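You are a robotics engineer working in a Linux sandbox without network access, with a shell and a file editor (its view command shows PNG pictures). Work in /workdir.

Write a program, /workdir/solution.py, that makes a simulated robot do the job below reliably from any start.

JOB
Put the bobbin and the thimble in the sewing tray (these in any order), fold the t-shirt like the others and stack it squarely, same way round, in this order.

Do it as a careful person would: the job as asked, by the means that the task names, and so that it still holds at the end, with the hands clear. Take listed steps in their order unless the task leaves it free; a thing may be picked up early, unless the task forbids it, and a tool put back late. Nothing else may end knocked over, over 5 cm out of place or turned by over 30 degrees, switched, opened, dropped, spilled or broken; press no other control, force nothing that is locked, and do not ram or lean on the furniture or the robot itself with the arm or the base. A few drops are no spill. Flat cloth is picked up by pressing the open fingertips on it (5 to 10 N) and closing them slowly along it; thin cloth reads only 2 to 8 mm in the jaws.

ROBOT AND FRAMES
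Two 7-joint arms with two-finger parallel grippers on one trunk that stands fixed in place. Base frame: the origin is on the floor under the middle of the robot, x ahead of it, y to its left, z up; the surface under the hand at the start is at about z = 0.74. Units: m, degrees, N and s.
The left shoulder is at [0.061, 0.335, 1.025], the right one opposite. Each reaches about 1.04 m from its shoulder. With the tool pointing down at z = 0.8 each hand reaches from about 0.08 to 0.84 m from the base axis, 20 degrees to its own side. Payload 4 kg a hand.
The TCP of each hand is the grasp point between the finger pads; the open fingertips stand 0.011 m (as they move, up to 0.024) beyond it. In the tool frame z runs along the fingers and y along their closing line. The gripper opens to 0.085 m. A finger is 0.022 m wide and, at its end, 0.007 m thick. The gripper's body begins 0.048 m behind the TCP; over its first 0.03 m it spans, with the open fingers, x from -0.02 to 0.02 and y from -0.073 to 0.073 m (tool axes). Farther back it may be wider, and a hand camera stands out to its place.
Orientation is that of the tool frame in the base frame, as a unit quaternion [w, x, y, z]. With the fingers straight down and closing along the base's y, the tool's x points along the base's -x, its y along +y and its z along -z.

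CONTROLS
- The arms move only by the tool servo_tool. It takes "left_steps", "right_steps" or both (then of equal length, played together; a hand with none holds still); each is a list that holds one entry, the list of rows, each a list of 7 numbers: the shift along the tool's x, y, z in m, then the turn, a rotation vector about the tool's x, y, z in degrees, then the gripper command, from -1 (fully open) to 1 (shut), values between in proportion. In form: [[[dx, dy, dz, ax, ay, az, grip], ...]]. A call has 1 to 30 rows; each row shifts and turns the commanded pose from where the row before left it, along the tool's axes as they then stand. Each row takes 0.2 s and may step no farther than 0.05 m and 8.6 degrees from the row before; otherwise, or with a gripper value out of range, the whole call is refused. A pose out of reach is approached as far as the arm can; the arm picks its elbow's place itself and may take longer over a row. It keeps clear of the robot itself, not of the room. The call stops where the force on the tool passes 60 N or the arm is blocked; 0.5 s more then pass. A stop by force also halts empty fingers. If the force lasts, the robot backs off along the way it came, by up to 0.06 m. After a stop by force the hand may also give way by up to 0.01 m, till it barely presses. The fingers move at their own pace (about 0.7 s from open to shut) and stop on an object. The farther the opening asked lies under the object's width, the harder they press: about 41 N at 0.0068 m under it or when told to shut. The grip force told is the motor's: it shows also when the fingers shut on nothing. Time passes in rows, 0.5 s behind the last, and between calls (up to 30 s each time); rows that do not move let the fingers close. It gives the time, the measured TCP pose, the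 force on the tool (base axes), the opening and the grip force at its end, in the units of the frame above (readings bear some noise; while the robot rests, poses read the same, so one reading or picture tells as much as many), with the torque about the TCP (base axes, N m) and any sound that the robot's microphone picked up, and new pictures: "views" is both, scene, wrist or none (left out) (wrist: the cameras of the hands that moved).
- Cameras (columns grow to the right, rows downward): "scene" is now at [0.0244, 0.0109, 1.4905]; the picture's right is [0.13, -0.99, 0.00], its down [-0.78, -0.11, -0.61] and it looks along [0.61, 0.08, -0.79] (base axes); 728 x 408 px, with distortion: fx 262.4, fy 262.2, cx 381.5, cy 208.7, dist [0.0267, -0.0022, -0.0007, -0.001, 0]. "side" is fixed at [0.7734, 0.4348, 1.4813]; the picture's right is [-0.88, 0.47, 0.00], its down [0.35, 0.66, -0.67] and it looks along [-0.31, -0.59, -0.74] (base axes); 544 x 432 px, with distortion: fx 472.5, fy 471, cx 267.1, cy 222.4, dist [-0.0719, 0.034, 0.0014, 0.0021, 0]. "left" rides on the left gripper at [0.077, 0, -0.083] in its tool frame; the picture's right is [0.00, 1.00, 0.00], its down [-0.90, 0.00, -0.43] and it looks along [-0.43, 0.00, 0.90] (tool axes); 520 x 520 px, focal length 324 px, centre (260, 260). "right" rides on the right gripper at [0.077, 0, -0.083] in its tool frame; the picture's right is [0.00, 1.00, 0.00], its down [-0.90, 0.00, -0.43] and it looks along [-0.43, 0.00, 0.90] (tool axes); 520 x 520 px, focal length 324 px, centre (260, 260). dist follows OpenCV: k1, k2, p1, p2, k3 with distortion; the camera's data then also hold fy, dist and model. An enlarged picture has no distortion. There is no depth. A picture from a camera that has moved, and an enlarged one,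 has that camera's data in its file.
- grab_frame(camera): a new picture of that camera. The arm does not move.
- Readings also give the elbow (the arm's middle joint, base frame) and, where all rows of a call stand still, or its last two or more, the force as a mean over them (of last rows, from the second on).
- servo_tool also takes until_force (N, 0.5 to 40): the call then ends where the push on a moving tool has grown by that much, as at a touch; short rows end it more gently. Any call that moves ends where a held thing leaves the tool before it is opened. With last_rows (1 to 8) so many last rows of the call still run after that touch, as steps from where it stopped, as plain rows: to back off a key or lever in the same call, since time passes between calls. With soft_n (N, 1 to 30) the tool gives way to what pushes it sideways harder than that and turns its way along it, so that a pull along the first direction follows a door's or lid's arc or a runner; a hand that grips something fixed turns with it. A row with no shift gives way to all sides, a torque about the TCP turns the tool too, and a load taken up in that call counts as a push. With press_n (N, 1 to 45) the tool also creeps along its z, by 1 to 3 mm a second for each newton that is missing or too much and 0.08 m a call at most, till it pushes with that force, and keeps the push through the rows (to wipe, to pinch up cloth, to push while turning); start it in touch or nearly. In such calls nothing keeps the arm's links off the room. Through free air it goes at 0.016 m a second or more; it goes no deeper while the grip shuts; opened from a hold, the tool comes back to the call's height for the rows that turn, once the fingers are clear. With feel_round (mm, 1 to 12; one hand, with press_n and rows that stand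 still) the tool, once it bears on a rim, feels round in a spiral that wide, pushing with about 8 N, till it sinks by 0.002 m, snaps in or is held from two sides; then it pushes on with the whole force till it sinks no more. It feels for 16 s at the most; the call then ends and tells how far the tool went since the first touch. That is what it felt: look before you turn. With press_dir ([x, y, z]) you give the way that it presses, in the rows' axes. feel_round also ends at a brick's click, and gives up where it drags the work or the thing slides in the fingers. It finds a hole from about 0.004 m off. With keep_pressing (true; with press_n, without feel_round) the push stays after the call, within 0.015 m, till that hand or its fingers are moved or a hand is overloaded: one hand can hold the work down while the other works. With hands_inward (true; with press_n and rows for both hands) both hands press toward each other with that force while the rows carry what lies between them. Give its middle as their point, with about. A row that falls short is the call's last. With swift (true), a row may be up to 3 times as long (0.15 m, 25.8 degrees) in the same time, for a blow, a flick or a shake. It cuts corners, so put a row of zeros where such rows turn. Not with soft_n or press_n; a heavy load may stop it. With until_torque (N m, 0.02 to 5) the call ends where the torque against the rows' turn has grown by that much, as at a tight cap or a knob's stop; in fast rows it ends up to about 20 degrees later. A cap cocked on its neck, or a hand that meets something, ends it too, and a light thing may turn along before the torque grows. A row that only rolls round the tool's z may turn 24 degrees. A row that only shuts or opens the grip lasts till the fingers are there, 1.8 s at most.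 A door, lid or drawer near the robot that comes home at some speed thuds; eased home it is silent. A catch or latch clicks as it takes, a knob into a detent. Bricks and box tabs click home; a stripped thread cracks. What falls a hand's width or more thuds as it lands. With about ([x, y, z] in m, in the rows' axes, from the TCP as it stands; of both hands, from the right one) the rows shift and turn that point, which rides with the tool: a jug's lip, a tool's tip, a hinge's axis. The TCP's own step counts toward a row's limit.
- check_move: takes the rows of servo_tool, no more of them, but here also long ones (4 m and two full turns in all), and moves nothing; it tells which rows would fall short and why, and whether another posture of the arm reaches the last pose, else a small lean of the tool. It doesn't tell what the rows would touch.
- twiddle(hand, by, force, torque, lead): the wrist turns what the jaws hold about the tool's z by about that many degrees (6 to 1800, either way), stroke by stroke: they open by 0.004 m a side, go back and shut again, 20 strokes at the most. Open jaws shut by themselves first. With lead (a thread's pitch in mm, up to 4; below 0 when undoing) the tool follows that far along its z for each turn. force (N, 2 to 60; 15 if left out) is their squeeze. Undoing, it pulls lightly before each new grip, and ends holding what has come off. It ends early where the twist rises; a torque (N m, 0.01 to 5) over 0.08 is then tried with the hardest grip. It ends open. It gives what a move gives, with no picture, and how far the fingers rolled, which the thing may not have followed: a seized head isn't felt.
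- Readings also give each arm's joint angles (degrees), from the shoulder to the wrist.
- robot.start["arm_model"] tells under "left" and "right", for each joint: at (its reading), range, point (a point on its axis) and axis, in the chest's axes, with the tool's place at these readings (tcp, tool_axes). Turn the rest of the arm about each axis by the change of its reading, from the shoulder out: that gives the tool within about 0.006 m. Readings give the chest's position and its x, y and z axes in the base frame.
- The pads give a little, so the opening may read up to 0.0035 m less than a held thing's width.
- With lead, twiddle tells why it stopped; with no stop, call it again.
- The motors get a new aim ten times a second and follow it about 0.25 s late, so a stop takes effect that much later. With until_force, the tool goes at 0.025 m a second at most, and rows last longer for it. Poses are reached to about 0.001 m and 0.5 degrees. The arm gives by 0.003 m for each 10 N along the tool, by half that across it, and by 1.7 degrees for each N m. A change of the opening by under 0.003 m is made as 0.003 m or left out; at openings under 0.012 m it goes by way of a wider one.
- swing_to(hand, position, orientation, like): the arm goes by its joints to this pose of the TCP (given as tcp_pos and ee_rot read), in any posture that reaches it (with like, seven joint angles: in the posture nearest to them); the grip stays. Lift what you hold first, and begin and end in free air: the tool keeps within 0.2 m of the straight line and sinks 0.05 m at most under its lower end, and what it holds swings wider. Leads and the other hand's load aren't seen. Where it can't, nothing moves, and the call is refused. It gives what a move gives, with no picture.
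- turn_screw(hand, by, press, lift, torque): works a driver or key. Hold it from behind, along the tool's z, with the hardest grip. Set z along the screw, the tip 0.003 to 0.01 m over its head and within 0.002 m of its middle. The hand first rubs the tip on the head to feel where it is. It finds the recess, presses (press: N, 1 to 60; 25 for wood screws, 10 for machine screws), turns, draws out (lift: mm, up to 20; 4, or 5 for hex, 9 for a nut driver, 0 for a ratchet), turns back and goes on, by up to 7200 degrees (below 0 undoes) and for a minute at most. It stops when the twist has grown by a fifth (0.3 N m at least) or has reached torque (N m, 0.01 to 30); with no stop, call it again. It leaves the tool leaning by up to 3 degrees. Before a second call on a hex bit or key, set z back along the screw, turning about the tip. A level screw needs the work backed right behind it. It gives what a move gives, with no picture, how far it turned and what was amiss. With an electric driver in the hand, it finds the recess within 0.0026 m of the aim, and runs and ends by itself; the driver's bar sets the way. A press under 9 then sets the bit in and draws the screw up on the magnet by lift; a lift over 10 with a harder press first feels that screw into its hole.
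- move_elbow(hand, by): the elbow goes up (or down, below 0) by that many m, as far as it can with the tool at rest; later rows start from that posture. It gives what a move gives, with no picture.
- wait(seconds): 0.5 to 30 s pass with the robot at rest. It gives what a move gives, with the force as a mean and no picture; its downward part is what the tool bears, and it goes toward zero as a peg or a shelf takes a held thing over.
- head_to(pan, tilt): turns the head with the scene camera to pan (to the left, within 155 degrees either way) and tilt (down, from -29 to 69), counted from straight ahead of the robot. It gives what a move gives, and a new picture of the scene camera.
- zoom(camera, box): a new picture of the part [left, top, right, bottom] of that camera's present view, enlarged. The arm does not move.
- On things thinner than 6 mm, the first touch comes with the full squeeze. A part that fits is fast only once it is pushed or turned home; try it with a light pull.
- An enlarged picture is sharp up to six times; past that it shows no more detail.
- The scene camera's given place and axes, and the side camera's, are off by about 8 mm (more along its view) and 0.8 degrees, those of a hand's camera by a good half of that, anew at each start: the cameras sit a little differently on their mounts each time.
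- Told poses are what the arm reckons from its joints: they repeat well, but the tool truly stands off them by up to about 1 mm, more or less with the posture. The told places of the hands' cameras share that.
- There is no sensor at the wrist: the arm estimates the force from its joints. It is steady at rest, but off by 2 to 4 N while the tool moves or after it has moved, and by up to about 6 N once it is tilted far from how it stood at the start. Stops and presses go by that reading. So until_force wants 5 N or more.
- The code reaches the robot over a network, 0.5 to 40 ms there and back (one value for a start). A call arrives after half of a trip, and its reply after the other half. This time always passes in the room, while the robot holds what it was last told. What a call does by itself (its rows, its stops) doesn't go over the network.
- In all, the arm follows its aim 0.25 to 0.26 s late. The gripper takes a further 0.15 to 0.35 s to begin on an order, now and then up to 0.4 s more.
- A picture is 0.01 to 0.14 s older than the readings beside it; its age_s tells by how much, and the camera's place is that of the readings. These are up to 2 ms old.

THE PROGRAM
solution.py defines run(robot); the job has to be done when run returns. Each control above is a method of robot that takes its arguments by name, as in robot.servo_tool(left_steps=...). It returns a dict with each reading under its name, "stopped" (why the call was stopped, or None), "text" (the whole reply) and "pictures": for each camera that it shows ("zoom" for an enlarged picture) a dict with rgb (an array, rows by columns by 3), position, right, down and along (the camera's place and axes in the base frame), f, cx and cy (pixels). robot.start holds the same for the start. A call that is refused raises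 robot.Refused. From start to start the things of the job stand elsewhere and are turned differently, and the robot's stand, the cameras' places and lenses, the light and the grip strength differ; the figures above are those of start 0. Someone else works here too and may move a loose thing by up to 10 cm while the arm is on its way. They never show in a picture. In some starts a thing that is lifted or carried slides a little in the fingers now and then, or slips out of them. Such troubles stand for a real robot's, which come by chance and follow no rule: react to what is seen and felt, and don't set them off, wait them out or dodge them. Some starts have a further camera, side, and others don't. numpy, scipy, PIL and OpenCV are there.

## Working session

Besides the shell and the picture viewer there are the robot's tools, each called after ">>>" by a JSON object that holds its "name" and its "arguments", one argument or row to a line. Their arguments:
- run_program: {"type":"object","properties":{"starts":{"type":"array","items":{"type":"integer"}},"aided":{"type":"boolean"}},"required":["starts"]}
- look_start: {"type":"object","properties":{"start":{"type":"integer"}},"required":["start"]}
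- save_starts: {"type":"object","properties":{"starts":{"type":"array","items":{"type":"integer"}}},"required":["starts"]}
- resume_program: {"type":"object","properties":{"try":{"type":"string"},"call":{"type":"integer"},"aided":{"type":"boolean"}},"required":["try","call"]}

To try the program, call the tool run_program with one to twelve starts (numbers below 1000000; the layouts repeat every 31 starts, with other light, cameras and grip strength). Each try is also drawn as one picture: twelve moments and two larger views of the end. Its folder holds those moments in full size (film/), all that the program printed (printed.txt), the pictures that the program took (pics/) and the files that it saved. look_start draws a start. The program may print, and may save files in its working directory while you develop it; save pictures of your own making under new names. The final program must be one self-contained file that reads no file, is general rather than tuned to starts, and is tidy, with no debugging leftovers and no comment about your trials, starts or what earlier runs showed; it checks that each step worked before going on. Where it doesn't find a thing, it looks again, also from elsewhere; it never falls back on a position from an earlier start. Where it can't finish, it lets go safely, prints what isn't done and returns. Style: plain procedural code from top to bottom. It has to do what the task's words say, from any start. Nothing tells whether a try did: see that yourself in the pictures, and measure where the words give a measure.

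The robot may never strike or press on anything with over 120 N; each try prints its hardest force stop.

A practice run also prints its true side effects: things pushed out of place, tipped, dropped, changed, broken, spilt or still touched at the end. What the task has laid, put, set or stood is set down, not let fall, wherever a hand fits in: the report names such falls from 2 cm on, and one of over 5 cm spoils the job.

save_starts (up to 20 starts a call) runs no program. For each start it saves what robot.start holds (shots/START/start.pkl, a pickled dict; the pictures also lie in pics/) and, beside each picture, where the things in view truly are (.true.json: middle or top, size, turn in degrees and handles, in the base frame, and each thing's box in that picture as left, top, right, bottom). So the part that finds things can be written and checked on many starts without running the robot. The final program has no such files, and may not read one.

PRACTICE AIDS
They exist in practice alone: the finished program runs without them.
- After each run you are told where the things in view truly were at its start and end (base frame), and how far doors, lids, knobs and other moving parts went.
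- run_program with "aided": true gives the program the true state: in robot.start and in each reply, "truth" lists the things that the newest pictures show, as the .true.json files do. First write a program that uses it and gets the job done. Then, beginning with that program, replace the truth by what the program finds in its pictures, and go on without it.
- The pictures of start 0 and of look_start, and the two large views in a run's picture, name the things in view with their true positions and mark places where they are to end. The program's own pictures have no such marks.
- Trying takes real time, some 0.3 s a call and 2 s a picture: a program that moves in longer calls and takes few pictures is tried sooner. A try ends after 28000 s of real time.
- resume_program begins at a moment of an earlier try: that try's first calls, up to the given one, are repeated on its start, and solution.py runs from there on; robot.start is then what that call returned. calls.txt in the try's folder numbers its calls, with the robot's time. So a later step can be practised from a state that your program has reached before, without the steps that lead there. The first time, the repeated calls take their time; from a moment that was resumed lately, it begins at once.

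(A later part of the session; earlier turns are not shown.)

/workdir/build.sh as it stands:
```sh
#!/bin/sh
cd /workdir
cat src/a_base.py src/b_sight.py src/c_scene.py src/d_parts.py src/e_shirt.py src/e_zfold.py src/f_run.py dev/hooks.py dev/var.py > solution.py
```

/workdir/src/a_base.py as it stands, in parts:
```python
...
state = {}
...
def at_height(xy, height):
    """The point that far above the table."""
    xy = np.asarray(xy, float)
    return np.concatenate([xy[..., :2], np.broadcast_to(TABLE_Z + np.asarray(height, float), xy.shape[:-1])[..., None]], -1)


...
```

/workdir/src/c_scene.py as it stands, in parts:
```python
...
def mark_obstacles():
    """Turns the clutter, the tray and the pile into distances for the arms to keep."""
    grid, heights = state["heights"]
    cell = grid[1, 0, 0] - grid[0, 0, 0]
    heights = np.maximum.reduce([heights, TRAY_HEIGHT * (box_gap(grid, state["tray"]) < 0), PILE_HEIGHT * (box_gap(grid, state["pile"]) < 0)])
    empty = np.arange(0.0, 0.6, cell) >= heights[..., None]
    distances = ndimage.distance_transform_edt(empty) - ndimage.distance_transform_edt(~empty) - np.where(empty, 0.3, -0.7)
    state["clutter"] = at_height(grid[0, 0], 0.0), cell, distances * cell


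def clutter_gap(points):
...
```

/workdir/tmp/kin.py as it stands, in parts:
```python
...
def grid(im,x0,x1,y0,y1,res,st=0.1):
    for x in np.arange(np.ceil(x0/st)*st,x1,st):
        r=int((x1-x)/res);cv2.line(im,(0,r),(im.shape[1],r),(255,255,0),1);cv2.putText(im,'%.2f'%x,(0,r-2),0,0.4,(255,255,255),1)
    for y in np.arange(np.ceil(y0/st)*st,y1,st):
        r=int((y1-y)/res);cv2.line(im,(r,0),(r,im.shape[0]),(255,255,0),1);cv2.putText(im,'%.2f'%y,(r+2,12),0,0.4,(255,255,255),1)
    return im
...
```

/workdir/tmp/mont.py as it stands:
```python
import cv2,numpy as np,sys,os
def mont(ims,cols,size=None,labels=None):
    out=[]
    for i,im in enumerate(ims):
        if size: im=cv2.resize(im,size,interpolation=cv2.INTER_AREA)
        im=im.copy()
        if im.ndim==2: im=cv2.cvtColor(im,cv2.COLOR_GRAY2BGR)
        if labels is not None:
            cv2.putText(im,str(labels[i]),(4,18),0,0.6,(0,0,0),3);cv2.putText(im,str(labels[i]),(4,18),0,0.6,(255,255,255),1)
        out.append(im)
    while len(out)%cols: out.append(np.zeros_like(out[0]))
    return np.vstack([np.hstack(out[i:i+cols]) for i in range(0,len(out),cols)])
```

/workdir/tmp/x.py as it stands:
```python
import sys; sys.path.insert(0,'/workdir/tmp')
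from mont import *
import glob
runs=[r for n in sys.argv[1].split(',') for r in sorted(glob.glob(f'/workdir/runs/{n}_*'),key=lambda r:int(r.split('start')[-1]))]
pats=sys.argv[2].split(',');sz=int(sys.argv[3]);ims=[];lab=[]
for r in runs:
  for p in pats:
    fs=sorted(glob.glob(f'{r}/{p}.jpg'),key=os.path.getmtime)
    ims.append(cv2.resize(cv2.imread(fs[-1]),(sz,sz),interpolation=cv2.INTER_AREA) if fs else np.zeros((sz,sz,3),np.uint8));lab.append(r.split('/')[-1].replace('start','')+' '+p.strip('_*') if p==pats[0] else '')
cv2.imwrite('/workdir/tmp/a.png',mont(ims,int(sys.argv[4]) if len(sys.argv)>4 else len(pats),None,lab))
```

```bash
cat /tmp/bash_jobs.1000/4545f05d97ff/stdout /tmp/bash_jobs.1000/4545f05d97ff/stderr; cd /workdir; grep -h -A12 Traceback tmp/d?.txt | head -30; nproc; uptime
```

```text
24 hem 6[00] stack 5 pat [] {}
10 first 1526 hem 18[00] first 1104 stack 6 pat [] {}
6 first 15 hem 6[10] first 1114 stack 4 pat [] {}
8 first 13 hem 6[10] stack 5 pat [] {}
28 hem 3[00] first 1019 stack 3 pat [] {}
12 first 45 hem 28[00] first 1090 stack 4 pat [] {}
23 first 22 hem 16[10] first 1031 stack 2 pat [] {}
16 first 25 hem 10[00] first 1108 stack 3 pat [] {}
22 first 21 hem 15[00] first 25 stack 4 pat [] {}
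4 first 24 hem 16[00] first 1044 stack 3 pat [] {}
9 hem 9[00] stack 4 pat [] {}
27 first 12 hem 5[10] first 29 stack 2 pat [] {}
30 first 19 hem 19[00] stack 4 pat [] {}
15 first 19 hem 11[00] first 1087 stack 4 pat [] {}
29 hem 6[10] first 26 stack 3 pat [] {}
0 first 12 hem 12[20] stack 4 pat [] {}
1 first 14 hem 8[01] stack 4 pat [] {'tight': 1}
2 hem 7[01] first 1027 stack 3 pat [] {}
3 hem 8[20] first 1020 stack 2 pat [] {}
5 hem 3[10] first 1039 stack 3 pat [] {}
7 first 19 hem 10[00] first 1094 stack 3 pat [] {}
11 first 24 hem 12[00] first 54 stack 2 pat [] {}
13 hem 8[00] first 23 stack 5 pat [] {}
17 first 17 hem 9[10] stack 4 pat [] {'tight': 1}
18 first 21 hem 11[00] stack 6 pat [] {}
19 hem 4[00] first 1023 stack 5 pat [] {}
20 first 15 hem 6[00] stack 2 pat [] {}
21 first 17 hem 9[00] first 1044 stack 3 pat [] {}
25 first 25 hem 17[00] first 1049 stack 4 pat [] {}
26 first 16 hem 8[00] stack 6 pat [] {'tight': 1}

real	10m45.102s
user	21m1.195s
sys	0m3.797s
2
 16:27:48 up  5:51,  0 users,  load average: 1.66, 1.94, 1.91
```

```bash
cd /workdir && cat > dev/var.py <<'E'
def variant(v,known):
    t={}
    t.update([{},{'sidepat':3}][v%2])
    return t
E
python3 - <<'E'
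s=open('/workdir/src/c_scene.py').read()
s=s.replace('''    state["clutter"] = at_height(grid[0, 0], 0.0), cell, distances * cell
''','''    state["clutter"] = at_height(grid[0, 0], 0.0), cell, distances * cell
    state["floor"] = ndimage.distance_transform_edt(state["heights"][1] == 0) * cell - cell / 2
''').replace('''    grid, heights = state["heights"]
    cell = grid[1, 0, 0] - grid[0, 0, 0]
    distances = ndimage.distance_transform_edt(heights == 0) * cell - cell / 2
    return ndimage.map_coordinates(distances, np.moveaxis((points - grid[0, 0]) / cell, -1, 0), order=1, mode="nearest")
''','''    corner, cell, _ = state["clutter"]
    return ndimage.map_coordinates(state["floor"], np.moveaxis((points - corner[:2]) / cell, -1, 0), order=1, mode="nearest")
''')
open('/workdir/src/c_scene.py','w').write(s)
E
./build.sh; python3 tmp/dry.py 20 | tail -5
```

```text
206 carry None (0.011)
211 carry None (0.011)
214 END real 42
214 pat 0 {'right': 0}
235 END real 42
```

>>> {"name": "run_program", "arguments": {
  "starts": [0,1,2,4,7,10,12,13,18,23,28,30],
  "aided": true
}}

```text
start 0: the program ran to its end; ended at 437 s after 183 calls; force stops 0; side effects: none; picture: runs/029_start0/film.png
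truly, at the start (base frame, m): bobbin middle [0.543, -0.034, 0.759], turned -164.0 degrees; tee tray top [0.632, 0.14, 0.744], turned 0.0 degrees; thimble middle [0.504, 0.032, 0.751], turned 64.0 degrees; baby t-shirt middle [0.728, -0.117, 0.763], its own corners (two of the hem, then the upper outer ends) [[0.775, -0.174, 0.775], [0.625, -0.151, 0.742], [0.73, -0.02, 0.741], [0.797, -0.16, 0.767]], the middle of its top edge [0.786, -0.173, 0.742], 25% lying open; reel divider middle [0.517, 0.29, 0.771], turned 0.0 degrees; end cheek middle [0.555, 0.275, 0.771], turned 0.0 degrees; reel divider middle [0.593, 0.29, 0.771], turned 0.0 degrees; sewing tray middle [0.632, 0.14, 0.754], turned 0.0 degrees; reel divider middle [0.631, 0.29, 0.771], turned 0.0 degrees; upright holder middle [0.612, 0.29, 0.747], turned 0.0 degrees; end cheek middle [0.669, 0.275, 0.771], turned 0.0 degrees; reel divider middle [0.707, 0.29, 0.771], turned 0.0 degrees
truly, at the end (base frame, m): bobbin middle [0.605, 0.139, 0.763], turned -134.0 degrees; tee tray top [0.632, 0.14, 0.744], turned 0.0 degrees; thimble middle [0.658, 0.139, 0.755], turned 103.0 degrees; baby t-shirt middle [0.735, -0.324, 0.794], its own corners (two of the hem, then the upper outer ends) [[0.788, -0.262, 0.782], [0.765, -0.345, 0.781], [0.758, -0.302, 0.802], [0.773, -0.358, 0.786]], the middle of its top edge [0.83, -0.302, 0.77], 29% lying open; guide bar middle [0.486, 0.475, 0.764], turned -180.0 degrees; rod knob middle [0.518, 0.475, 0.759], turned -180.0 degrees; rod holder middle [0.517, 0.475, 0.752], turned -90.0 degrees; reel rod middle [0.55, 0.478, 0.764], turned -180.0 degrees; reel divider middle [0.517, 0.29, 0.771], turned 0.0 degrees; end cheek middle [0.555, 0.275, 0.771], turned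 0.0 degrees; reel divider middle [0.593, 0.29, 0.771], turned 0.0 degrees; reel divider middle [0.631, 0.29, 0.771], turned 0.0 degrees; upright holder middle [0.612, 0.29, 0.747], turned 0.0 degrees; dispenser board middle [0.681, 0.475, 0.75], turned -90.0 degrees; end cheek middle [0.669, 0.275, 0.771], turned 0.0 degrees; folded baby t-shirt middle [0.737, -0.322, 0.77], turned -83.0 degrees

start 1: the program ran to its end; ended at 535 s after 219 calls; force stops 0; side effects: none; picture: runs/029_start1/film.png
truly, at the start (base frame, m): bobbin middle [0.41, -0.063, 0.759], turned 29.0 degrees; tee tray top [0.532, 0.14, 0.744], turned 0.0 degrees; thimble middle [0.453, -0.006, 0.751], turned -49.0 degrees; baby t-shirt middle [0.579, -0.047, 0.763], its own corners (two of the hem, then the upper outer ends) [[0.636, -0.095, 0.775], [0.484, -0.1, 0.742], [0.563, 0.049, 0.741], [0.655, -0.077, 0.767]], the middle of its top edge [0.647, -0.091, 0.742], 25% lying open; folded baby t-shirt middle [0.507, -0.346, 0.77], turned -66.0 degrees; folded baby t-shirt middle [0.513, -0.334, 0.75], turned -69.0 degrees; sewing tray middle [0.532, 0.14, 0.754], turned 0.0 degrees; end cheek middle [0.455, 0.275, 0.771], turned 0.0 degrees; reel divider middle [0.417, 0.29, 0.771], turned 0.0 degrees; reel divider middle [0.493, 0.29, 0.771], turned 0.0 degrees; reel divider middle [0.531, 0.29, 0.771], turned 0.0 degrees; end cheek middle [0.569, 0.275, 0.771], turned 0.0 degrees; upright holder middle [0.512, 0.29, 0.747], turned 0.0 degrees; reel divider middle [0.607, 0.29, 0.771], turned 0.0 degrees
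truly, at the end (base frame, m): bobbin middle [0.507, 0.097, 0.763], turned 61.0 degrees; tee tray top [0.524, 0.125, 0.744], turned 11.0 degrees; thimble middle [0.545, 0.12, 0.755], turned -7.0 degrees; baby t-shirt middle [0.484, -0.351, 0.793], its own corners (two of the hem, then the upper outer ends) [[0.434, -0.285, 0.772], [0.541, -0.385, 0.782], [0.525, -0.323, 0.783], [0.511, -0.392, 0.785]], the middle of its top edge [0.589, -0.3, 0.781], 31% lying open; guide bar middle [0.385, 0.475, 0.764], turned -180.0 degrees; rod knob middle [0.417, 0.475, 0.759], turned -180.0 degrees; folded baby t-shirt middle [0.508, -0.346, 0.77], turned -66.0 degrees; reel rod middle [0.449, 0.478, 0.764], turned -180.0 degrees; rod holder middle [0.417, 0.475, 0.752], turned -90.0 degrees; folded baby t-shirt middle [0.513, -0.334, 0.75], turned -69.0 degrees; reel divider middle [0.417, 0.29, 0.771], turned 0.0 degrees; end cheek middle [0.455, 0.275, 0.771], turned 0.0 degrees; reel divider middle [0.493, 0.29, 0.771], turned 0.0 degrees; reel divider middle [0.531, 0.29, 0.771], turned 0.0 degrees; dispenser board middle [0.581, 0.475, 0.75], turned -90.0 degrees; upright holder middle [0.512, 0.29, 0.747], turned 0.0 degrees

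start 2: the program ran to its end; ended at 384 s after 170 calls; force stops 0; side effects: none; picture: runs/029_start2/film.png
truly, at the start (base frame, m): bobbin middle [0.351, -0.08, 0.759], turned 168.0 degrees; tee tray top [0.432, 0.14, 0.744], turned 0.0 degrees; thimble middle [0.369, -0.288, 0.751], turned 134.0 degrees; baby t-shirt middle [0.55, -0.131, 0.763], its own corners (two of the hem, then the upper outer ends) [[0.603, -0.183, 0.775], [0.451, -0.176, 0.742], [0.541, -0.034, 0.741], [0.623, -0.167, 0.767]], the middle of its top edge [0.614, -0.18, 0.742], 25% lying open; folded baby t-shirt middle [0.496, -0.361, 0.77], turned -86.0 degrees; folded baby t-shirt middle [0.506, -0.355, 0.75], turned -88.0 degrees; sewing tray middle [0.432, 0.14, 0.754], turned 0.0 degrees; end cheek middle [0.355, 0.275, 0.771], turned 0.0 degrees; reel divider middle [0.393, 0.29, 0.771], turned 0.0 degrees; reel divider middle [0.431, 0.29, 0.771], turned 0.0 degrees; reel divider middle [0.317, 0.29, 0.771], turned 0.0 degrees; end cheek middle [0.469, 0.275, 0.771], turned 0.0 degrees; upright holder middle [0.412, 0.29, 0.747], turned 0.0 degrees; reel divider middle [0.507, 0.29, 0.771], turned 0.0 degrees
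truly, at the end (base frame, m): bobbin middle [0.407, 0.141, 0.763], turned -132.0 degrees; tee tray top [0.432, 0.14, 0.744], turned 0.0 degrees; thimble middle [0.46, 0.141, 0.755], turned 118.0 degrees; baby t-shirt middle [0.444, -0.076, 0.749], its own corners (two of the hem, then the upper outer ends) [[0.469, -0.244, 0.755], [0.398, -0.225, 0.764], [0.469, -0.014, 0.765], [0.452, -0.004, 0.78]], the middle of its top edge [0.442, 0.074, 0.742], 53% lying open; sewing tray middle [0.432, 0.14, 0.754], turned 0.0 degrees; folded baby t-shirt middle [0.496, -0.361, 0.77], turned -86.0 degrees; folded baby t-shirt middle [0.506, -0.355, 0.75], turned -88.0 degrees; end cheek middle [0.469, 0.275, 0.771], turned 0.0 degrees; reel divider middle [0.507, 0.29, 0.771], turned 0.0 degrees; reel divider middle [0.431, 0.29, 0.771], turned 0.0 degrees; reel divider middle [0.393, 0.29, 0.771], turned 0.0 degrees; upright holder middle [0.412, 0.29, 0.747], turned 0.0 degrees; end cheek middle [0.355, 0.275, 0.771], turned 0.0 degrees
Not done: the arms found no clear way

start 4: the program ran to its end; ended at 487 s after 185 calls; force stops 0; side effects: none; picture: runs/029_start4/film.png
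truly, at the start (base frame, m): bobbin middle [0.612, -0.089, 0.759], turned -114.0 degrees; tee tray top [0.632, 0.09, 0.744], turned 0.0 degrees; thimble middle [0.523, 0.012, 0.751], turned -98.0 degrees; baby t-shirt middle [0.703, -0.172, 0.763], its own corners (two of the hem, then the upper outer ends) [[0.744, -0.234, 0.775], [0.597, -0.196, 0.742], [0.714, -0.076, 0.741], [0.767, -0.222, 0.767]], the middle of its top edge [0.755, -0.234, 0.742], 25% lying open; reel divider middle [0.517, 0.24, 0.771], turned 0.0 degrees; end cheek middle [0.555, 0.225, 0.771], turned 0.0 degrees; reel divider middle [0.593, 0.24, 0.771], turned 0.0 degrees; reel divider middle [0.631, 0.24, 0.771], turned 0.0 degrees; upright holder middle [0.612, 0.24, 0.747], turned 0.0 degrees; end cheek middle [0.669, 0.225, 0.771], turned 0.0 degrees; sewing tray middle [0.632, 0.09, 0.754], turned 0.0 degrees; folded baby t-shirt middle [0.609, -0.388, 0.77], turned -112.0 degrees; reel divider middle [0.707, 0.24, 0.771], turned 0.0 degrees; folded baby t-shirt middle [0.617, -0.392, 0.75], turned -114.0 degrees; guide bar middle [0.486, 0.425, 0.764], turned -180.0 degrees; rod knob middle [0.517, 0.425, 0.759], turned -180.0 degrees
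truly, at the end (base frame, m): bobbin middle [0.606, 0.092, 0.763], turned -144.0 degrees; tee tray top [0.632, 0.09, 0.744], turned 0.0 degrees; thimble middle [0.659, 0.092, 0.755], turned -68.0 degrees; baby t-shirt middle [0.606, -0.387, 0.793], its own corners (two of the hem, then the upper outer ends) [[0.701, -0.346, 0.787], [0.584, -0.458, 0.785], [0.648, -0.389, 0.795], [0.642, -0.414, 0.785]], the middle of its top edge [0.693, -0.435, 0.772], 33% lying open; guide bar middle [0.486, 0.425, 0.764], turned -180.0 degrees; rod knob middle [0.517, 0.425, 0.759], turned -180.0 degrees; reel rod middle [0.55, 0.428, 0.764], turned -180.0 degrees; rod holder middle [0.517, 0.425, 0.752], turned -90.0 degrees; folded baby t-shirt middle [0.609, -0.388, 0.77], turned -112.0 degrees; reel divider middle [0.517, 0.24, 0.771], turned 0.0 degrees; folded baby t-shirt middle [0.617, -0.392, 0.75], turned -114.0 degrees; end cheek middle [0.555, 0.225, 0.771], turned 0.0 degrees; reel divider middle [0.593, 0.24, 0.771], turned 0.0 degrees; dispenser board middle [0.681, 0.425, 0.75], turned -90.0 degrees; reel divider middle [0.631, 0.24, 0.771], turned 0.0 degrees; upright holder middle [0.612, 0.24, 0.747], turned 0.0 degrees

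start 7: the program ran to its end; ended at 177 s after 74 calls; force stops 0; side effects: none; picture: runs/029_start7/film.png
truly, at the start (base frame, m): bobbin middle [0.435, -0.226, 0.759], turned 47.0 degrees; tee tray top [0.582, 0.09, 0.744], turned 0.0 degrees; thimble middle [0.41, -0.076, 0.751], turned -172.0 degrees; baby t-shirt middle [0.593, -0.136, 0.763], its own corners (two of the hem, then the upper outer ends) [[0.627, -0.202, 0.775], [0.485, -0.148, 0.742], [0.614, -0.041, 0.741], [0.652, -0.193, 0.767]], the middle of its top edge [0.638, -0.203, 0.742], 25% lying open; reel divider middle [0.467, 0.24, 0.771], turned 0.0 degrees; end cheek middle [0.505, 0.225, 0.771], turned 0.0 degrees; folded baby t-shirt middle [0.556, -0.402, 0.77], turned -75.0 degrees; reel divider middle [0.543, 0.24, 0.771], turned 0.0 degrees; sewing tray middle [0.582, 0.09, 0.754], turned 0.0 degrees; reel divider middle [0.581, 0.24, 0.771], turned 0.0 degrees; folded baby t-shirt middle [0.564, -0.391, 0.75], turned -77.0 degrees; upright holder middle [0.562, 0.24, 0.747], turned 0.0 degrees; end cheek middle [0.619, 0.225, 0.771], turned 0.0 degrees; reel divider middle [0.657, 0.24, 0.771], turned 0.0 degrees; guide bar middle [0.436, 0.425, 0.764], turned -180.0 degrees; rod knob middle [0.468, 0.425, 0.759], turned -180.0 degrees
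truly, at the end (base frame, m): bobbin middle [0.558, 0.091, 0.763], turned 16.0 degrees; tee tray top [0.582, 0.09, 0.744], turned 0.0 degrees; thimble middle [0.609, 0.091, 0.755], turned -128.0 degrees; baby t-shirt middle [0.491, -0.092, 0.758], its own corners (two of the hem, then the upper outer ends) [[0.553, -0.046, 0.761], [0.509, -0.197, 0.742], [0.373, -0.077, 0.747], [0.545, 0.0, 0.747]], the middle of its top edge [0.557, -0.034, 0.742], 29% lying open; guide bar middle [0.436, 0.425, 0.764], turned -180.0 degrees; rod knob middle [0.468, 0.425, 0.759], turned -180.0 degrees; reel rod middle [0.5, 0.428, 0.764], turned -180.0 degrees; rod holder middle [0.467, 0.425, 0.752], turned -90.0 degrees; reel divider middle [0.467, 0.24, 0.771], turned 0.0 degrees; sewing tray middle [0.582, 0.09, 0.754], turned 0.0 degrees; end cheek middle [0.505, 0.225, 0.771], turned 0.0 degrees; reel divider middle [0.543, 0.24, 0.771], turned 0.0 degrees; dispenser board middle [0.631, 0.425, 0.75], turned -90.0 degrees; reel divider middle [0.581, 0.24, 0.771], turned 0.0 degrees; upright holder middle [0.562, 0.24, 0.747], turned 0.0 degrees; end cheek middle [0.619, 0.225, 0.771], turned 0.0 degrees
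Not done: not flat

start 10: the program ran to its end; ended at 514 s after 216 calls; force stops 0; side effects: none; picture: runs/029_start10/film.png
truly, at the start (base frame, m): bobbin middle [0.403, -0.148, 0.759], turned 141.0 degrees; tee tray top [0.528, -0.16, 0.744], turned 96.0 degrees; thimble middle [0.466, -0.418, 0.751], turned 80.0 degrees; baby t-shirt middle [0.596, -0.386, 0.763], its own corners (two of the hem, then the upper outer ends) [[0.665, -0.414, 0.775], [0.522, -0.465, 0.742], [0.551, -0.299, 0.741], [0.678, -0.391, 0.767]], the middle of its top edge [0.674, -0.407, 0.742], 25% lying open; reel divider middle [0.543, 0.04, 0.771], turned 0.0 degrees; end cheek middle [0.505, 0.025, 0.771], turned 0.0 degrees; reel divider middle [0.581, 0.04, 0.771], turned 0.0 degrees; end cheek middle [0.619, 0.025, 0.771], turned 0.0 degrees; reel divider middle [0.467, 0.04, 0.771], turned 0.0 degrees; upright holder middle [0.562, 0.04, 0.747], turned 0.0 degrees; reel divider middle [0.657, 0.04, 0.771], turned 0.0 degrees; folded baby t-shirt middle [0.65, -0.601, 0.77], turned -56.0 degrees; sewing tray middle [0.528, -0.16, 0.754], turned 96.0 degrees; folded baby t-shirt middle [0.653, -0.594, 0.75], turned -59.0 degrees; rod knob middle [0.468, 0.225, 0.759], turned -180.0 degrees; guide bar middle [0.436, 0.225, 0.764], turned -180.0 degrees
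truly, at the end (base frame, m): bobbin middle [0.525, -0.134, 0.763], turned -167.0 degrees; tee tray top [0.528, -0.16, 0.744], turned 96.0 degrees; thimble middle [0.53, -0.187, 0.755], turned 11.0 degrees; baby t-shirt middle [0.657, -0.601, 0.797], its own corners (two of the hem, then the upper outer ends) [[0.701, -0.506, 0.78], [0.735, -0.58, 0.782], [0.652, -0.572, 0.807], [0.713, -0.635, 0.796]], the middle of its top edge [0.704, -0.531, 0.801], 23% lying open; reel rod middle [0.5, 0.228, 0.764], turned -180.0 degrees; guide bar middle [0.436, 0.225, 0.764], turned -180.0 degrees; rod knob middle [0.468, 0.225, 0.759], turned -180.0 degrees; rod holder middle [0.467, 0.225, 0.752], turned -90.0 degrees; folded baby t-shirt middle [0.649, -0.603, 0.77], turned -56.0 degrees; folded baby t-shirt middle [0.651, -0.596, 0.75], turned -58.0 degrees; sewing tray middle [0.528, -0.16, 0.754], turned 96.0 degrees; dispenser board middle [0.631, 0.225, 0.75], turned -90.0 degrees

start 12: the program ran to its end; ended at 461 s after 189 calls; force stops 0; side effects: none; picture: runs/029_start12/film.png
truly, at the start (base frame, m): bobbin middle [0.572, -0.124, 0.759], turned 1.0 degrees; tee tray top [0.632, 0.04, 0.744], turned 0.0 degrees; thimble middle [0.449, -0.119, 0.751], turned -21.0 degrees; baby t-shirt middle [0.654, -0.223, 0.763], its own corners (two of the hem, then the upper outer ends) [[0.716, -0.263, 0.775], [0.567, -0.288, 0.742], [0.625, -0.13, 0.741], [0.733, -0.243, 0.767]], the middle of its top edge [0.726, -0.258, 0.742], 24% lying open; reel divider middle [0.517, 0.19, 0.771], turned 0.0 degrees; end cheek middle [0.555, 0.175, 0.771], turned 0.0 degrees; reel divider middle [0.593, 0.19, 0.771], turned 0.0 degrees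; sewing tray middle [0.632, 0.04, 0.754], turned 0.0 degrees; folded baby t-shirt middle [0.633, -0.424, 0.77], turned -107.0 degrees; reel divider middle [0.631, 0.19, 0.771], turned 0.0 degrees; upright holder middle [0.612, 0.19, 0.747], turned 0.0 degrees; folded baby t-shirt middle [0.641, -0.431, 0.75], turned -109.0 degrees; end cheek middle [0.669, 0.175, 0.771], turned 0.0 degrees; guide bar middle [0.486, 0.375, 0.764], turned -180.0 degrees; reel divider middle [0.707, 0.19, 0.771], turned 0.0 degrees; rod knob middle [0.517, 0.375, 0.759], turned -180.0 degrees
truly, at the end (base frame, m): bobbin middle [0.607, 0.039, 0.763], turned -13.0 degrees; tee tray top [0.632, 0.04, 0.744], turned 0.0 degrees; thimble middle [0.661, 0.04, 0.755], turned 23.0 degrees; baby t-shirt middle [0.634, -0.423, 0.791], its own corners (two of the hem, then the upper outer ends) [[0.673, -0.347, 0.763], [0.644, -0.5, 0.782], [0.695, -0.422, 0.787], [0.68, -0.436, 0.781]], the middle of its top edge [0.72, -0.489, 0.763], 34% lying open; guide bar middle [0.486, 0.375, 0.764], turned -180.0 degrees; rod knob middle [0.517, 0.375, 0.759], turned -180.0 degrees; reel rod middle [0.55, 0.378, 0.764], turned -180.0 degrees; rod holder middle [0.517, 0.375, 0.752], turned -90.0 degrees; folded baby t-shirt middle [0.633, -0.424, 0.77], turned -107.0 degrees; folded baby t-shirt middle [0.641, -0.431, 0.75], turned -109.0 degrees; reel divider middle [0.517, 0.19, 0.771], turned 0.0 degrees; end cheek middle [0.555, 0.175, 0.771], turned 0.0 degrees; dispenser board middle [0.681, 0.375, 0.75], turned -90.0 degrees; reel divider middle [0.593, 0.19, 0.771], turned 0.0 degrees

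start 13: the program ran to its end; ended at 511 s after 191 calls; force stops 0; side effects: none; picture: runs/029_start13/film.png
truly, at the start (base frame, m): bobbin middle [0.259, -0.183, 0.759], turned 163.0 degrees; tee tray top [0.296, 0.017, 0.744], turned 178.0 degrees; thimble middle [0.34, -0.127, 0.751], turned -50.0 degrees; baby t-shirt middle [0.516, -0.136, 0.763], its own corners (two of the hem, then the upper outer ends) [[0.565, -0.192, 0.775], [0.414, -0.173, 0.742], [0.515, -0.038, 0.741], [0.587, -0.177, 0.767]], the middle of its top edge [0.576, -0.19, 0.742], 25% lying open; folded baby t-shirt middle [0.48, -0.372, 0.77], turned -73.0 degrees; folded baby t-shirt middle [0.487, -0.36, 0.75], turned -75.0 degrees; reel divider middle [0.507, 0.29, 0.771], turned 0.0 degrees; end cheek middle [0.469, 0.275, 0.771], turned 0.0 degrees; reel divider middle [0.431, 0.29, 0.771], turned 0.0 degrees; sewing tray middle [0.296, 0.017, 0.754], turned 178.0 degrees; reel divider middle [0.393, 0.29, 0.771], turned 0.0 degrees; upright holder middle [0.412, 0.29, 0.747], turned 0.0 degrees; end cheek middle [0.355, 0.275, 0.771], turned 0.0 degrees
truly, at the end (base frame, m): bobbin middle [0.272, 0.018, 0.763], turned 116.0 degrees; tee tray top [0.296, 0.017, 0.744], turned 178.0 degrees; thimble middle [0.324, 0.016, 0.755], turned -82.0 degrees; baby t-shirt middle [0.476, -0.368, 0.796], its own corners (two of the hem, then the upper outer ends) [[0.506, -0.311, 0.782], [0.532, -0.394, 0.785], [0.486, -0.315, 0.804], [0.501, -0.4, 0.794]], the middle of its top edge [0.564, -0.321, 0.781], 25% lying open; folded baby t-shirt middle [0.48, -0.372, 0.77], turned -73.0 degrees; reel rod middle [0.35, 0.478, 0.764], turned -180.0 degrees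; rod knob middle [0.318, 0.475, 0.759], turned -180.0 degrees; guide bar middle [0.286, 0.475, 0.764], turned -180.0 degrees; folded baby t-shirt middle [0.487, -0.36, 0.75], turned -75.0 degrees; rod holder middle [0.317, 0.475, 0.752], turned -90.0 degrees; dispenser board middle [0.481, 0.475, 0.75], turned -90.0 degrees; reel divider middle [0.393, 0.29, 0.771], turned 0.0 degrees; reel divider middle [0.431, 0.29, 0.771], turned 0.0 degrees; end cheek middle [0.355, 0.275, 0.771], turned 0.0 degrees; reel divider middle [0.317, 0.29, 0.771], turned 0.0 degrees; end cheek middle [0.469, 0.275, 0.771], turned 0.0 degrees

start 18: the program ran to its end; ended at 446 s after 179 calls; force stops 0; side effects: none; picture: runs/029_start18/film.png
truly, at the start (base frame, m): bobbin middle [0.451, -0.216, 0.759], turned -38.0 degrees; tee tray top [0.46, 0.06, 0.744], turned -146.0 degrees; thimble middle [0.482, -0.108, 0.751], turned 141.0 degrees; baby t-shirt middle [0.607, -0.162, 0.763], its own corners (two of the hem, then the upper outer ends) [[0.668, -0.203, 0.775], [0.518, -0.225, 0.742], [0.58, -0.069, 0.741], [0.685, -0.184, 0.767]], the middle of its top edge [0.679, -0.199, 0.742], 25% lying open; folded baby t-shirt middle [0.544, -0.389, 0.77], turned -100.0 degrees; folded baby t-shirt middle [0.553, -0.394, 0.75], turned -103.0 degrees; end cheek middle [0.569, 0.225, 0.771], turned 0.0 degrees; sewing tray middle [0.46, 0.06, 0.754], turned -146.0 degrees; reel divider middle [0.531, 0.24, 0.771], turned 0.0 degrees; reel divider middle [0.493, 0.24, 0.771], turned 0.0 degrees; end cheek middle [0.455, 0.225, 0.771], turned 0.0 degrees; reel divider middle [0.607, 0.24, 0.771], turned 0.0 degrees; upright holder middle [0.512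, 0.24, 0.747], turned 0.0 degrees; reel divider middle [0.417, 0.24, 0.771], turned 0.0 degrees; dispenser board middle [0.581, 0.425, 0.75], turned -90.0 degrees; rod knob middle [0.417, 0.425, 0.759], turned -180.0 degrees
truly, at the end (base frame, m): bobbin middle [0.44, 0.045, 0.763], turned -34.0 degrees; tee tray top [0.46, 0.06, 0.744], turned -146.0 degrees; thimble middle [0.486, 0.076, 0.755], turned 144.0 degrees; baby t-shirt middle [0.527, -0.388, 0.794], its own corners (two of the hem, then the upper outer ends) [[0.587, -0.375, 0.782], [0.571, -0.473, 0.781], [0.571, -0.386, 0.799], [0.534, -0.425, 0.787]], the middle of its top edge [0.622, -0.418, 0.782], 30% lying open; guide bar middle [0.386, 0.425, 0.764], turned -180.0 degrees; rod knob middle [0.417, 0.425, 0.759], turned -180.0 degrees; reel rod middle [0.45, 0.428, 0.764], turned -180.0 degrees; rod holder middle [0.417, 0.425, 0.752], turned -90.0 degrees; folded baby t-shirt middle [0.544, -0.389, 0.77], turned -100.0 degrees; folded baby t-shirt middle [0.553, -0.394, 0.75], turned -103.0 degrees; reel divider middle [0.417, 0.24, 0.771], turned 0.0 degrees; dispenser board middle [0.581, 0.425, 0.75], turned -90.0 degrees; end cheek middle [0.455, 0.225, 0.771], turned 0.0 degrees; reel divider middle [0.493, 0.24, 0.771], turned 0.0 degrees; reel divider middle [0.531, 0.24, 0.771], turned 0.0 degrees; upright holder middle [0.512, 0.24, 0.747], turned 0.0 degrees

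start 23: the program ran to its end; ended at 506 s after 193 calls; force stops 0; side effects: none; picture: runs/029_start23/film.png
truly, at the start (base frame, m): bobbin middle [0.505, -0.071, 0.759], turned 177.0 degrees; tee tray top [0.514, 0.072, 0.744], turned -19.0 degrees; thimble middle [0.439, -0.172, 0.751], turned 119.0 degrees; baby t-shirt middle [0.731, -0.208, 0.763], its own corners (two of the hem, then the upper outer ends) [[0.793, -0.248, 0.775], [0.644, -0.273, 0.742], [0.702, -0.115, 0.741], [0.81, -0.228, 0.767]], the middle of its top edge [0.803, -0.243, 0.742], 25% lying open; reel divider middle [0.517, 0.24, 0.771], turned 0.0 degrees; sewing tray middle [0.514, 0.072, 0.754], turned -19.0 degrees; end cheek middle [0.555, 0.225, 0.771], turned 0.0 degrees; reel divider middle [0.593, 0.24, 0.771], turned 0.0 degrees; reel divider middle [0.631, 0.24, 0.771], turned 0.0 degrees; upright holder middle [0.612, 0.24, 0.747], turned 0.0 degrees; end cheek middle [0.669, 0.225, 0.771], turned 0.0 degrees; folded baby t-shirt middle [0.667, -0.395, 0.77], turned -121.0 degrees; reel divider middle [0.707, 0.24, 0.771], turned 0.0 degrees; folded baby t-shirt middle [0.675, -0.395, 0.75], turned -124.0 degrees; guide bar middle [0.486, 0.425, 0.764], turned -180.0 degrees; rod knob middle [0.518, 0.425, 0.759], turned -180.0 degrees
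truly, at the end (base frame, m): bobbin middle [0.541, 0.064, 0.763], turned 87.0 degrees; tee tray top [0.514, 0.072, 0.744], turned -19.0 degrees; thimble middle [0.489, 0.082, 0.755], turned 70.0 degrees; baby t-shirt middle [0.674, -0.4, 0.794], its own corners (two of the hem, then the upper outer ends) [[0.763, -0.359, 0.785], [0.695, -0.499, 0.784], [0.712, -0.369, 0.795], [0.688, -0.409, 0.783]], the middle of its top edge [0.735, -0.467, 0.775], 29% lying open; guide bar middle [0.486, 0.425, 0.764], turned -180.0 degrees; rod knob middle [0.518, 0.425, 0.759], turned -180.0 degrees; reel rod middle [0.55, 0.428, 0.764], turned -180.0 degrees; rod holder middle [0.517, 0.425, 0.752], turned -90.0 degrees; reel divider middle [0.517, 0.24, 0.771], turned 0.0 degrees; end cheek middle [0.555, 0.225, 0.771], turned 0.0 degrees; folded baby t-shirt middle [0.667, -0.4, 0.77], turned -120.0 degrees; reel divider middle [0.593, 0.24, 0.771], turned 0.0 degrees; folded baby t-shirt middle [0.675, -0.397, 0.75], turned -123.0 degrees; dispenser board middle [0.681, 0.425, 0.75], turned -90.0 degrees; reel divider middle [0.631, 0.24, 0.771], turned 0.0 degrees; upright holder middle [0.612, 0.24, 0.747], turned 0.0 degrees

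start 28: the program ran to its end; ended at 446 s after 191 calls; force stops 0; side effects: none; picture: runs/029_start28/film.png
truly, at the start (base frame, m): bobbin middle [0.439, -0.126, 0.759], turned -131.0 degrees; tee tray top [0.482, -0.01, 0.744], turned 0.0 degrees; thimble middle [0.322, -0.237, 0.751], turned -17.0 degrees; baby t-shirt middle [0.578, -0.232, 0.763], its own corners (two of the hem, then the upper outer ends) [[0.611, -0.298, 0.775], [0.47, -0.242, 0.742], [0.601, -0.138, 0.741], [0.636, -0.29, 0.767]], the middle of its top edge [0.622, -0.299, 0.742], 25% lying open; end cheek middle [0.405, 0.125, 0.771], turned 0.0 degrees; reel divider middle [0.367, 0.14, 0.771], turned 0.0 degrees; reel divider middle [0.443, 0.14, 0.771], turned 0.0 degrees; sewing tray middle [0.482, -0.01, 0.754], turned 0.0 degrees; reel divider middle [0.481, 0.14, 0.771], turned 0.0 degrees; upright holder middle [0.462, 0.14, 0.747], turned 0.0 degrees; end cheek middle [0.519, 0.125, 0.771], turned 0.0 degrees; reel divider middle [0.557, 0.14, 0.771], turned 0.0 degrees; folded baby t-shirt middle [0.589, -0.487, 0.77], turned -111.0 degrees; guide bar middle [0.336, 0.325, 0.764], turned -180.0 degrees; rod knob middle [0.368, 0.325, 0.759], turned -180.0 degrees; folded baby t-shirt middle [0.597, -0.492, 0.75], turned -113.0 degrees
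truly, at the end (base frame, m): bobbin middle [0.458, -0.011, 0.763], turned -146.0 degrees; tee tray top [0.482, -0.01, 0.744], turned 0.0 degrees; thimble middle [0.511, -0.01, 0.755], turned -32.0 degrees; baby t-shirt middle [0.588, -0.483, 0.796], its own corners (two of the hem, then the upper outer ends) [[0.678, -0.464, 0.783], [0.609, -0.545, 0.783], [0.626, -0.476, 0.807], [0.61, -0.537, 0.797]], the middle of its top edge [0.675, -0.513, 0.779], 27% lying open; reel rod middle [0.4, 0.328, 0.764], turned -180.0 degrees; guide bar middle [0.336, 0.325, 0.764], turned -180.0 degrees; rod knob middle [0.368, 0.325, 0.759], turned -180.0 degrees; rod holder middle [0.367, 0.325, 0.752], turned -90.0 degrees; folded baby t-shirt middle [0.589, -0.487, 0.77], turned -111.0 degrees; dispenser board middle [0.531, 0.325, 0.75], turned -90.0 degrees; folded baby t-shirt middle [0.597, -0.492, 0.75], turned -113.0 degrees; reel divider middle [0.367, 0.14, 0.771], turned 0.0 degrees; reel divider middle [0.443, 0.14, 0.771], turned 0.0 degrees; end cheek middle [0.405, 0.125, 0.771], turned 0.0 degrees; reel divider middle [0.481, 0.14, 0.771], turned 0.0 degrees; upright holder middle [0.462, 0.14, 0.747], turned 0.0 degrees

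start 30: the program ran to its end; ended at 452 s after 182 calls; force stops 0; side effects: none; picture: runs/029_start30/film.png
truly, at the start (base frame, m): bobbin middle [0.572, -0.074, 0.759], turned -116.0 degrees; tee tray top [0.515, 0.064, 0.744], turned -86.0 degrees; thimble middle [0.431, 0.122, 0.751], turned 62.0 degrees; baby t-shirt middle [0.634, -0.157, 0.763], its own corners (two of the hem, then the upper outer ends) [[0.689, -0.207, 0.775], [0.538, -0.207, 0.742], [0.621, -0.061, 0.741], [0.709, -0.19, 0.767]], the middle of its top edge [0.7, -0.204, 0.742], 25% lying open; reel divider middle [0.517, 0.29, 0.771], turned 0.0 degrees; end cheek middle [0.555, 0.275, 0.771], turned 0.0 degrees; reel divider middle [0.593, 0.29, 0.771], turned 0.0 degrees; reel divider middle [0.631, 0.29, 0.771], turned 0.0 degrees; sewing tray middle [0.515, 0.064, 0.754], turned -86.0 degrees; upright holder middle [0.612, 0.29, 0.747], turned 0.0 degrees; end cheek middle [0.669, 0.275, 0.771], turned 0.0 degrees; reel divider middle [0.707, 0.29, 0.771], turned 0.0 degrees; guide bar middle [0.485, 0.475, 0.764], turned -180.0 degrees; rod knob middle [0.517, 0.475, 0.759], turned -180.0 degrees; folded baby t-shirt middle [0.702, -0.35, 0.77], turned -79.0 degrees; rod holder middle [0.517, 0.475, 0.752], turned -90.0 degrees
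truly, at the end (base frame, m): bobbin middle [0.517, 0.035, 0.763], turned 172.0 degrees; tee tray top [0.515, 0.064, 0.744], turned -86.0 degrees; thimble middle [0.514, 0.089, 0.755], turned 6.0 degrees; baby t-shirt middle [0.706, -0.35, 0.796], its own corners (two of the hem, then the upper outer ends) [[0.632, -0.28, 0.775], [0.676, -0.378, 0.782], [0.764, -0.341, 0.791], [0.744, -0.387, 0.781]], the middle of its top edge [0.803, -0.331, 0.773], 27% lying open; guide bar middle [0.485, 0.475, 0.764], turned -180.0 degrees; rod knob middle [0.517, 0.475, 0.759], turned -180.0 degrees; rod holder middle [0.517, 0.475, 0.752], turned -90.0 degrees; reel rod middle [0.549, 0.478, 0.764], turned -180.0 degrees; reel divider middle [0.517, 0.29, 0.771], turned 0.0 degrees; end cheek middle [0.555, 0.275, 0.771], turned 0.0 degrees; reel divider middle [0.593, 0.29, 0.771], turned 0.0 degrees; reel divider middle [0.631, 0.29, 0.771], turned 0.0 degrees; upright holder middle [0.612, 0.29, 0.747], turned 0.0 degrees; folded baby t-shirt middle [0.702, -0.35, 0.77], turned -79.0 degrees; dispenser board middle [0.681, 0.475, 0.75], turned -90.0 degrees; folded baby t-shirt middle [0.71, -0.338, 0.75], turned -81.0 degrees
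```

```bash
cd /workdir && python3 tmp/x.py 029 'flat_*,side-1_*,side1_*,bundle_*,end' 250 10; for s in 0 1 2 4 7 10 12 13 18 23 28 30; do echo "$s: $(grep -E 'TUNE|STOP|GIVEUP|refused|tight' runs/029_start$s/log.txt | cut -c1-170 | tr '\n' '|') $(grep -E 'END' runs/029_start$s/log.txt | grep -o "'top_z': [0-9.]*" | tr '\n' ' ')"; done
```

```text
0: 0 TUNE {}| 'top_z': 0.827 'top_z': 0.816 
1: 0 TUNE {}|85 refused left [-17.2   5.4   3.1 101.3  -0.4  73.4   1. ] [ 45.953  29.885   0.125  94.182  -0.075  55.939 -30.809] it found no way there; nothing moved|88 refused left [ 14.   17.7   1.2  97.7  -0.1  64.6 -15. ] [ 45.953  29.885   0.125  94.182  -0.075  55.939 -30.809] it found no way there; nothing moved|89 refused left [ 29.8  23.9   0.2  95.7   0.3  60.5 -23.6] [ 45.953  29.885   0.125  94.182  -0.075  55.939 -30.809] it found no way there; nothing moved|478 STOP stopped in row 11 (right hand): the arm was blocked (upper arm on something outside); the commanded pose is no [-22.   5.  -2. 101.  -0.  74.   0.] [-43.  21. -3|480 STOP stopped in row 1 (right hand): the arm was blocked (upper arm on something outside); the commanded pose is now [-22.   5.  -2. 101.  -0.  74.  -0.] [-43.  21. -3|507 STOP stopped in row 2 (right hand): the held thing left the tool; the commanded pose is now the measured one [-22.   5.  -2. 101.  -0.  74.   1.] [ -3.  32.  -2. 103.| 'top_z': 0.829 'top_z': 0.815 
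2: 0 TUNE {'sidepat': 3}|0 tight travel 0.1134 -0.02379 ((left [ 45.   1.  -1. 103.   8.  68. -48.]) (right [ -6.   5.  -0. 101.   0.  73.   0.]))|299 STOP stopped in row 2 (left hand): the arm was blocked (arm near the robot's body); the commanded pose is now the m [ 92.  53.  30. 117.  74.  21. -29.] [ 59.  46.  3|338 tight travel 0.03298 0.012 ((right [ -6.   5.  -0. 101.   0.  73.   0.]) (left [ 61.  57.   1.  47.  -0.  77. -17.]) (right [ 11.  18.   1.  91.   0.  59. -15.]) (rig|354 refused left [-18.8   5.3   1.2 101.4   0.   73.2   0.3] [ 60.959  56.711   1.432  46.587  -0.104  76.839 -16.9  ] it found no way there; nothing moved|357 refused left [20.6 31.1  0.5 73.8  0.4 75.2 -8.7] [ 60.959  56.711   1.432  46.587  -0.104  76.839 -16.9  ] it found no way there; nothing moved|359 refused left [ 40.5  44.    0.1  60.    0.9  76.2 -13.4] [ 60.959  56.711   1.432  46.587  -0.104  76.839 -16.9  ] it found no way there; nothing moved|360 tight travel 0.03598 0.012 ((left [-20.   5.  -0. 101.   0.  73.   0.]) (right [ -6.   5.  -0. 101.   0.  73.   0.]) (left [ 61.  57.   1.  47.  -0.  77. -17.]) (righ|365 refused left [-18.1   5.3   2.1 101.5  -0.3  73.3   0.7] [ 60.959  56.711   1.432  46.587  -0.104  76.839 -16.9  ] it found no way there; nothing moved|367 refused left [21.2 31.   1.1 74.   0.2 75.  -8.7] [ 60.959  56.711   1.432  46.587  -0.104  76.839 -16.9  ] it found no way there; nothing moved|370 refused left [ 40.8  44.    0.5  59.9   0.6  76.3 -13.1] [ 60.959  56.711   1.432  46.587  -0.104  76.839 -16.9  ] it found no way there; nothing moved|372 tight travel 0.03598 0.012 ((left [-20.   5.  -0. 101.   0.  73.   0.]) (right [ -6.   5.  -0. 101.   0.  73.   0.]) (left [ 61.  57.   1.  47.  -0.  77. -17.]) (righ|376 refused left [-18.4   5.3   2.  101.4  -0.4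  73.4   0.6] [ 60.959  56.711   1.432  46.587  -0.104  76.839 -16.9  ] it found no way there; nothing moved|380 refused left [21.  30.9  1.2 73.9  0.  75.2 -8.3] [ 60.959  56.711   1.432  46.587  -0.104  76.839 -16.9  ] it found no way there; nothing moved|382 refused left [ 40.4  43.7   0.2  60.3   0.7  76.  -13.1] [ 60.959  56.711   1.432  46.587  -0.104  76.839 -16.9  ] it found no way there; nothing moved|384 GIVEUP the arms found no clear way| 
4: 0 TUNE {}|326 STOP stopped in row 3 (right hand): the held thing left the tool; the commanded pose is now the measured one [-19.   5.   2. 101.  -0.  74.   0.] [ 24.  65.  17.  30.|408 STOP stopped in row 3 (right hand): the held thing left the tool; the commanded pose is now the measured one [-20.   5.   1. 102.  -0.  73.   0.] [ 22.  67.  -1.  28.| 'top_z': 0.833 'top_z': 0.812 
7: 0 TUNE {'sidepat': 3}|154 STOP stopped in row 4 (right hand): the held thing left the tool; the commanded pose is now the measured one [ 34.  49.   3.  63.  -4.  67. -18.] [ 10.  30.  -8. 104.|177 GIVEUP not flat| 
10: 0 TUNE {'sidepat': 3}| 'top_z': 0.826 'top_z': 0.822 
12: 0 TUNE {}| 'top_z': 0.834 'top_z': 0.812 
13: 0 TUNE {}| 'top_z': 0.836 'top_z': 0.816 
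18: 0 TUNE {}| 'top_z': 0.838 'top_z': 0.816 
23: 0 TUNE {}| 'top_z': 0.825 'top_z': 0.814 
28: 0 TUNE {}| 'top_z': 0.829 'top_z': 0.82 
30: 0 TUNE {}| 'top_z': 0.835 'top_z': 0.822 
```

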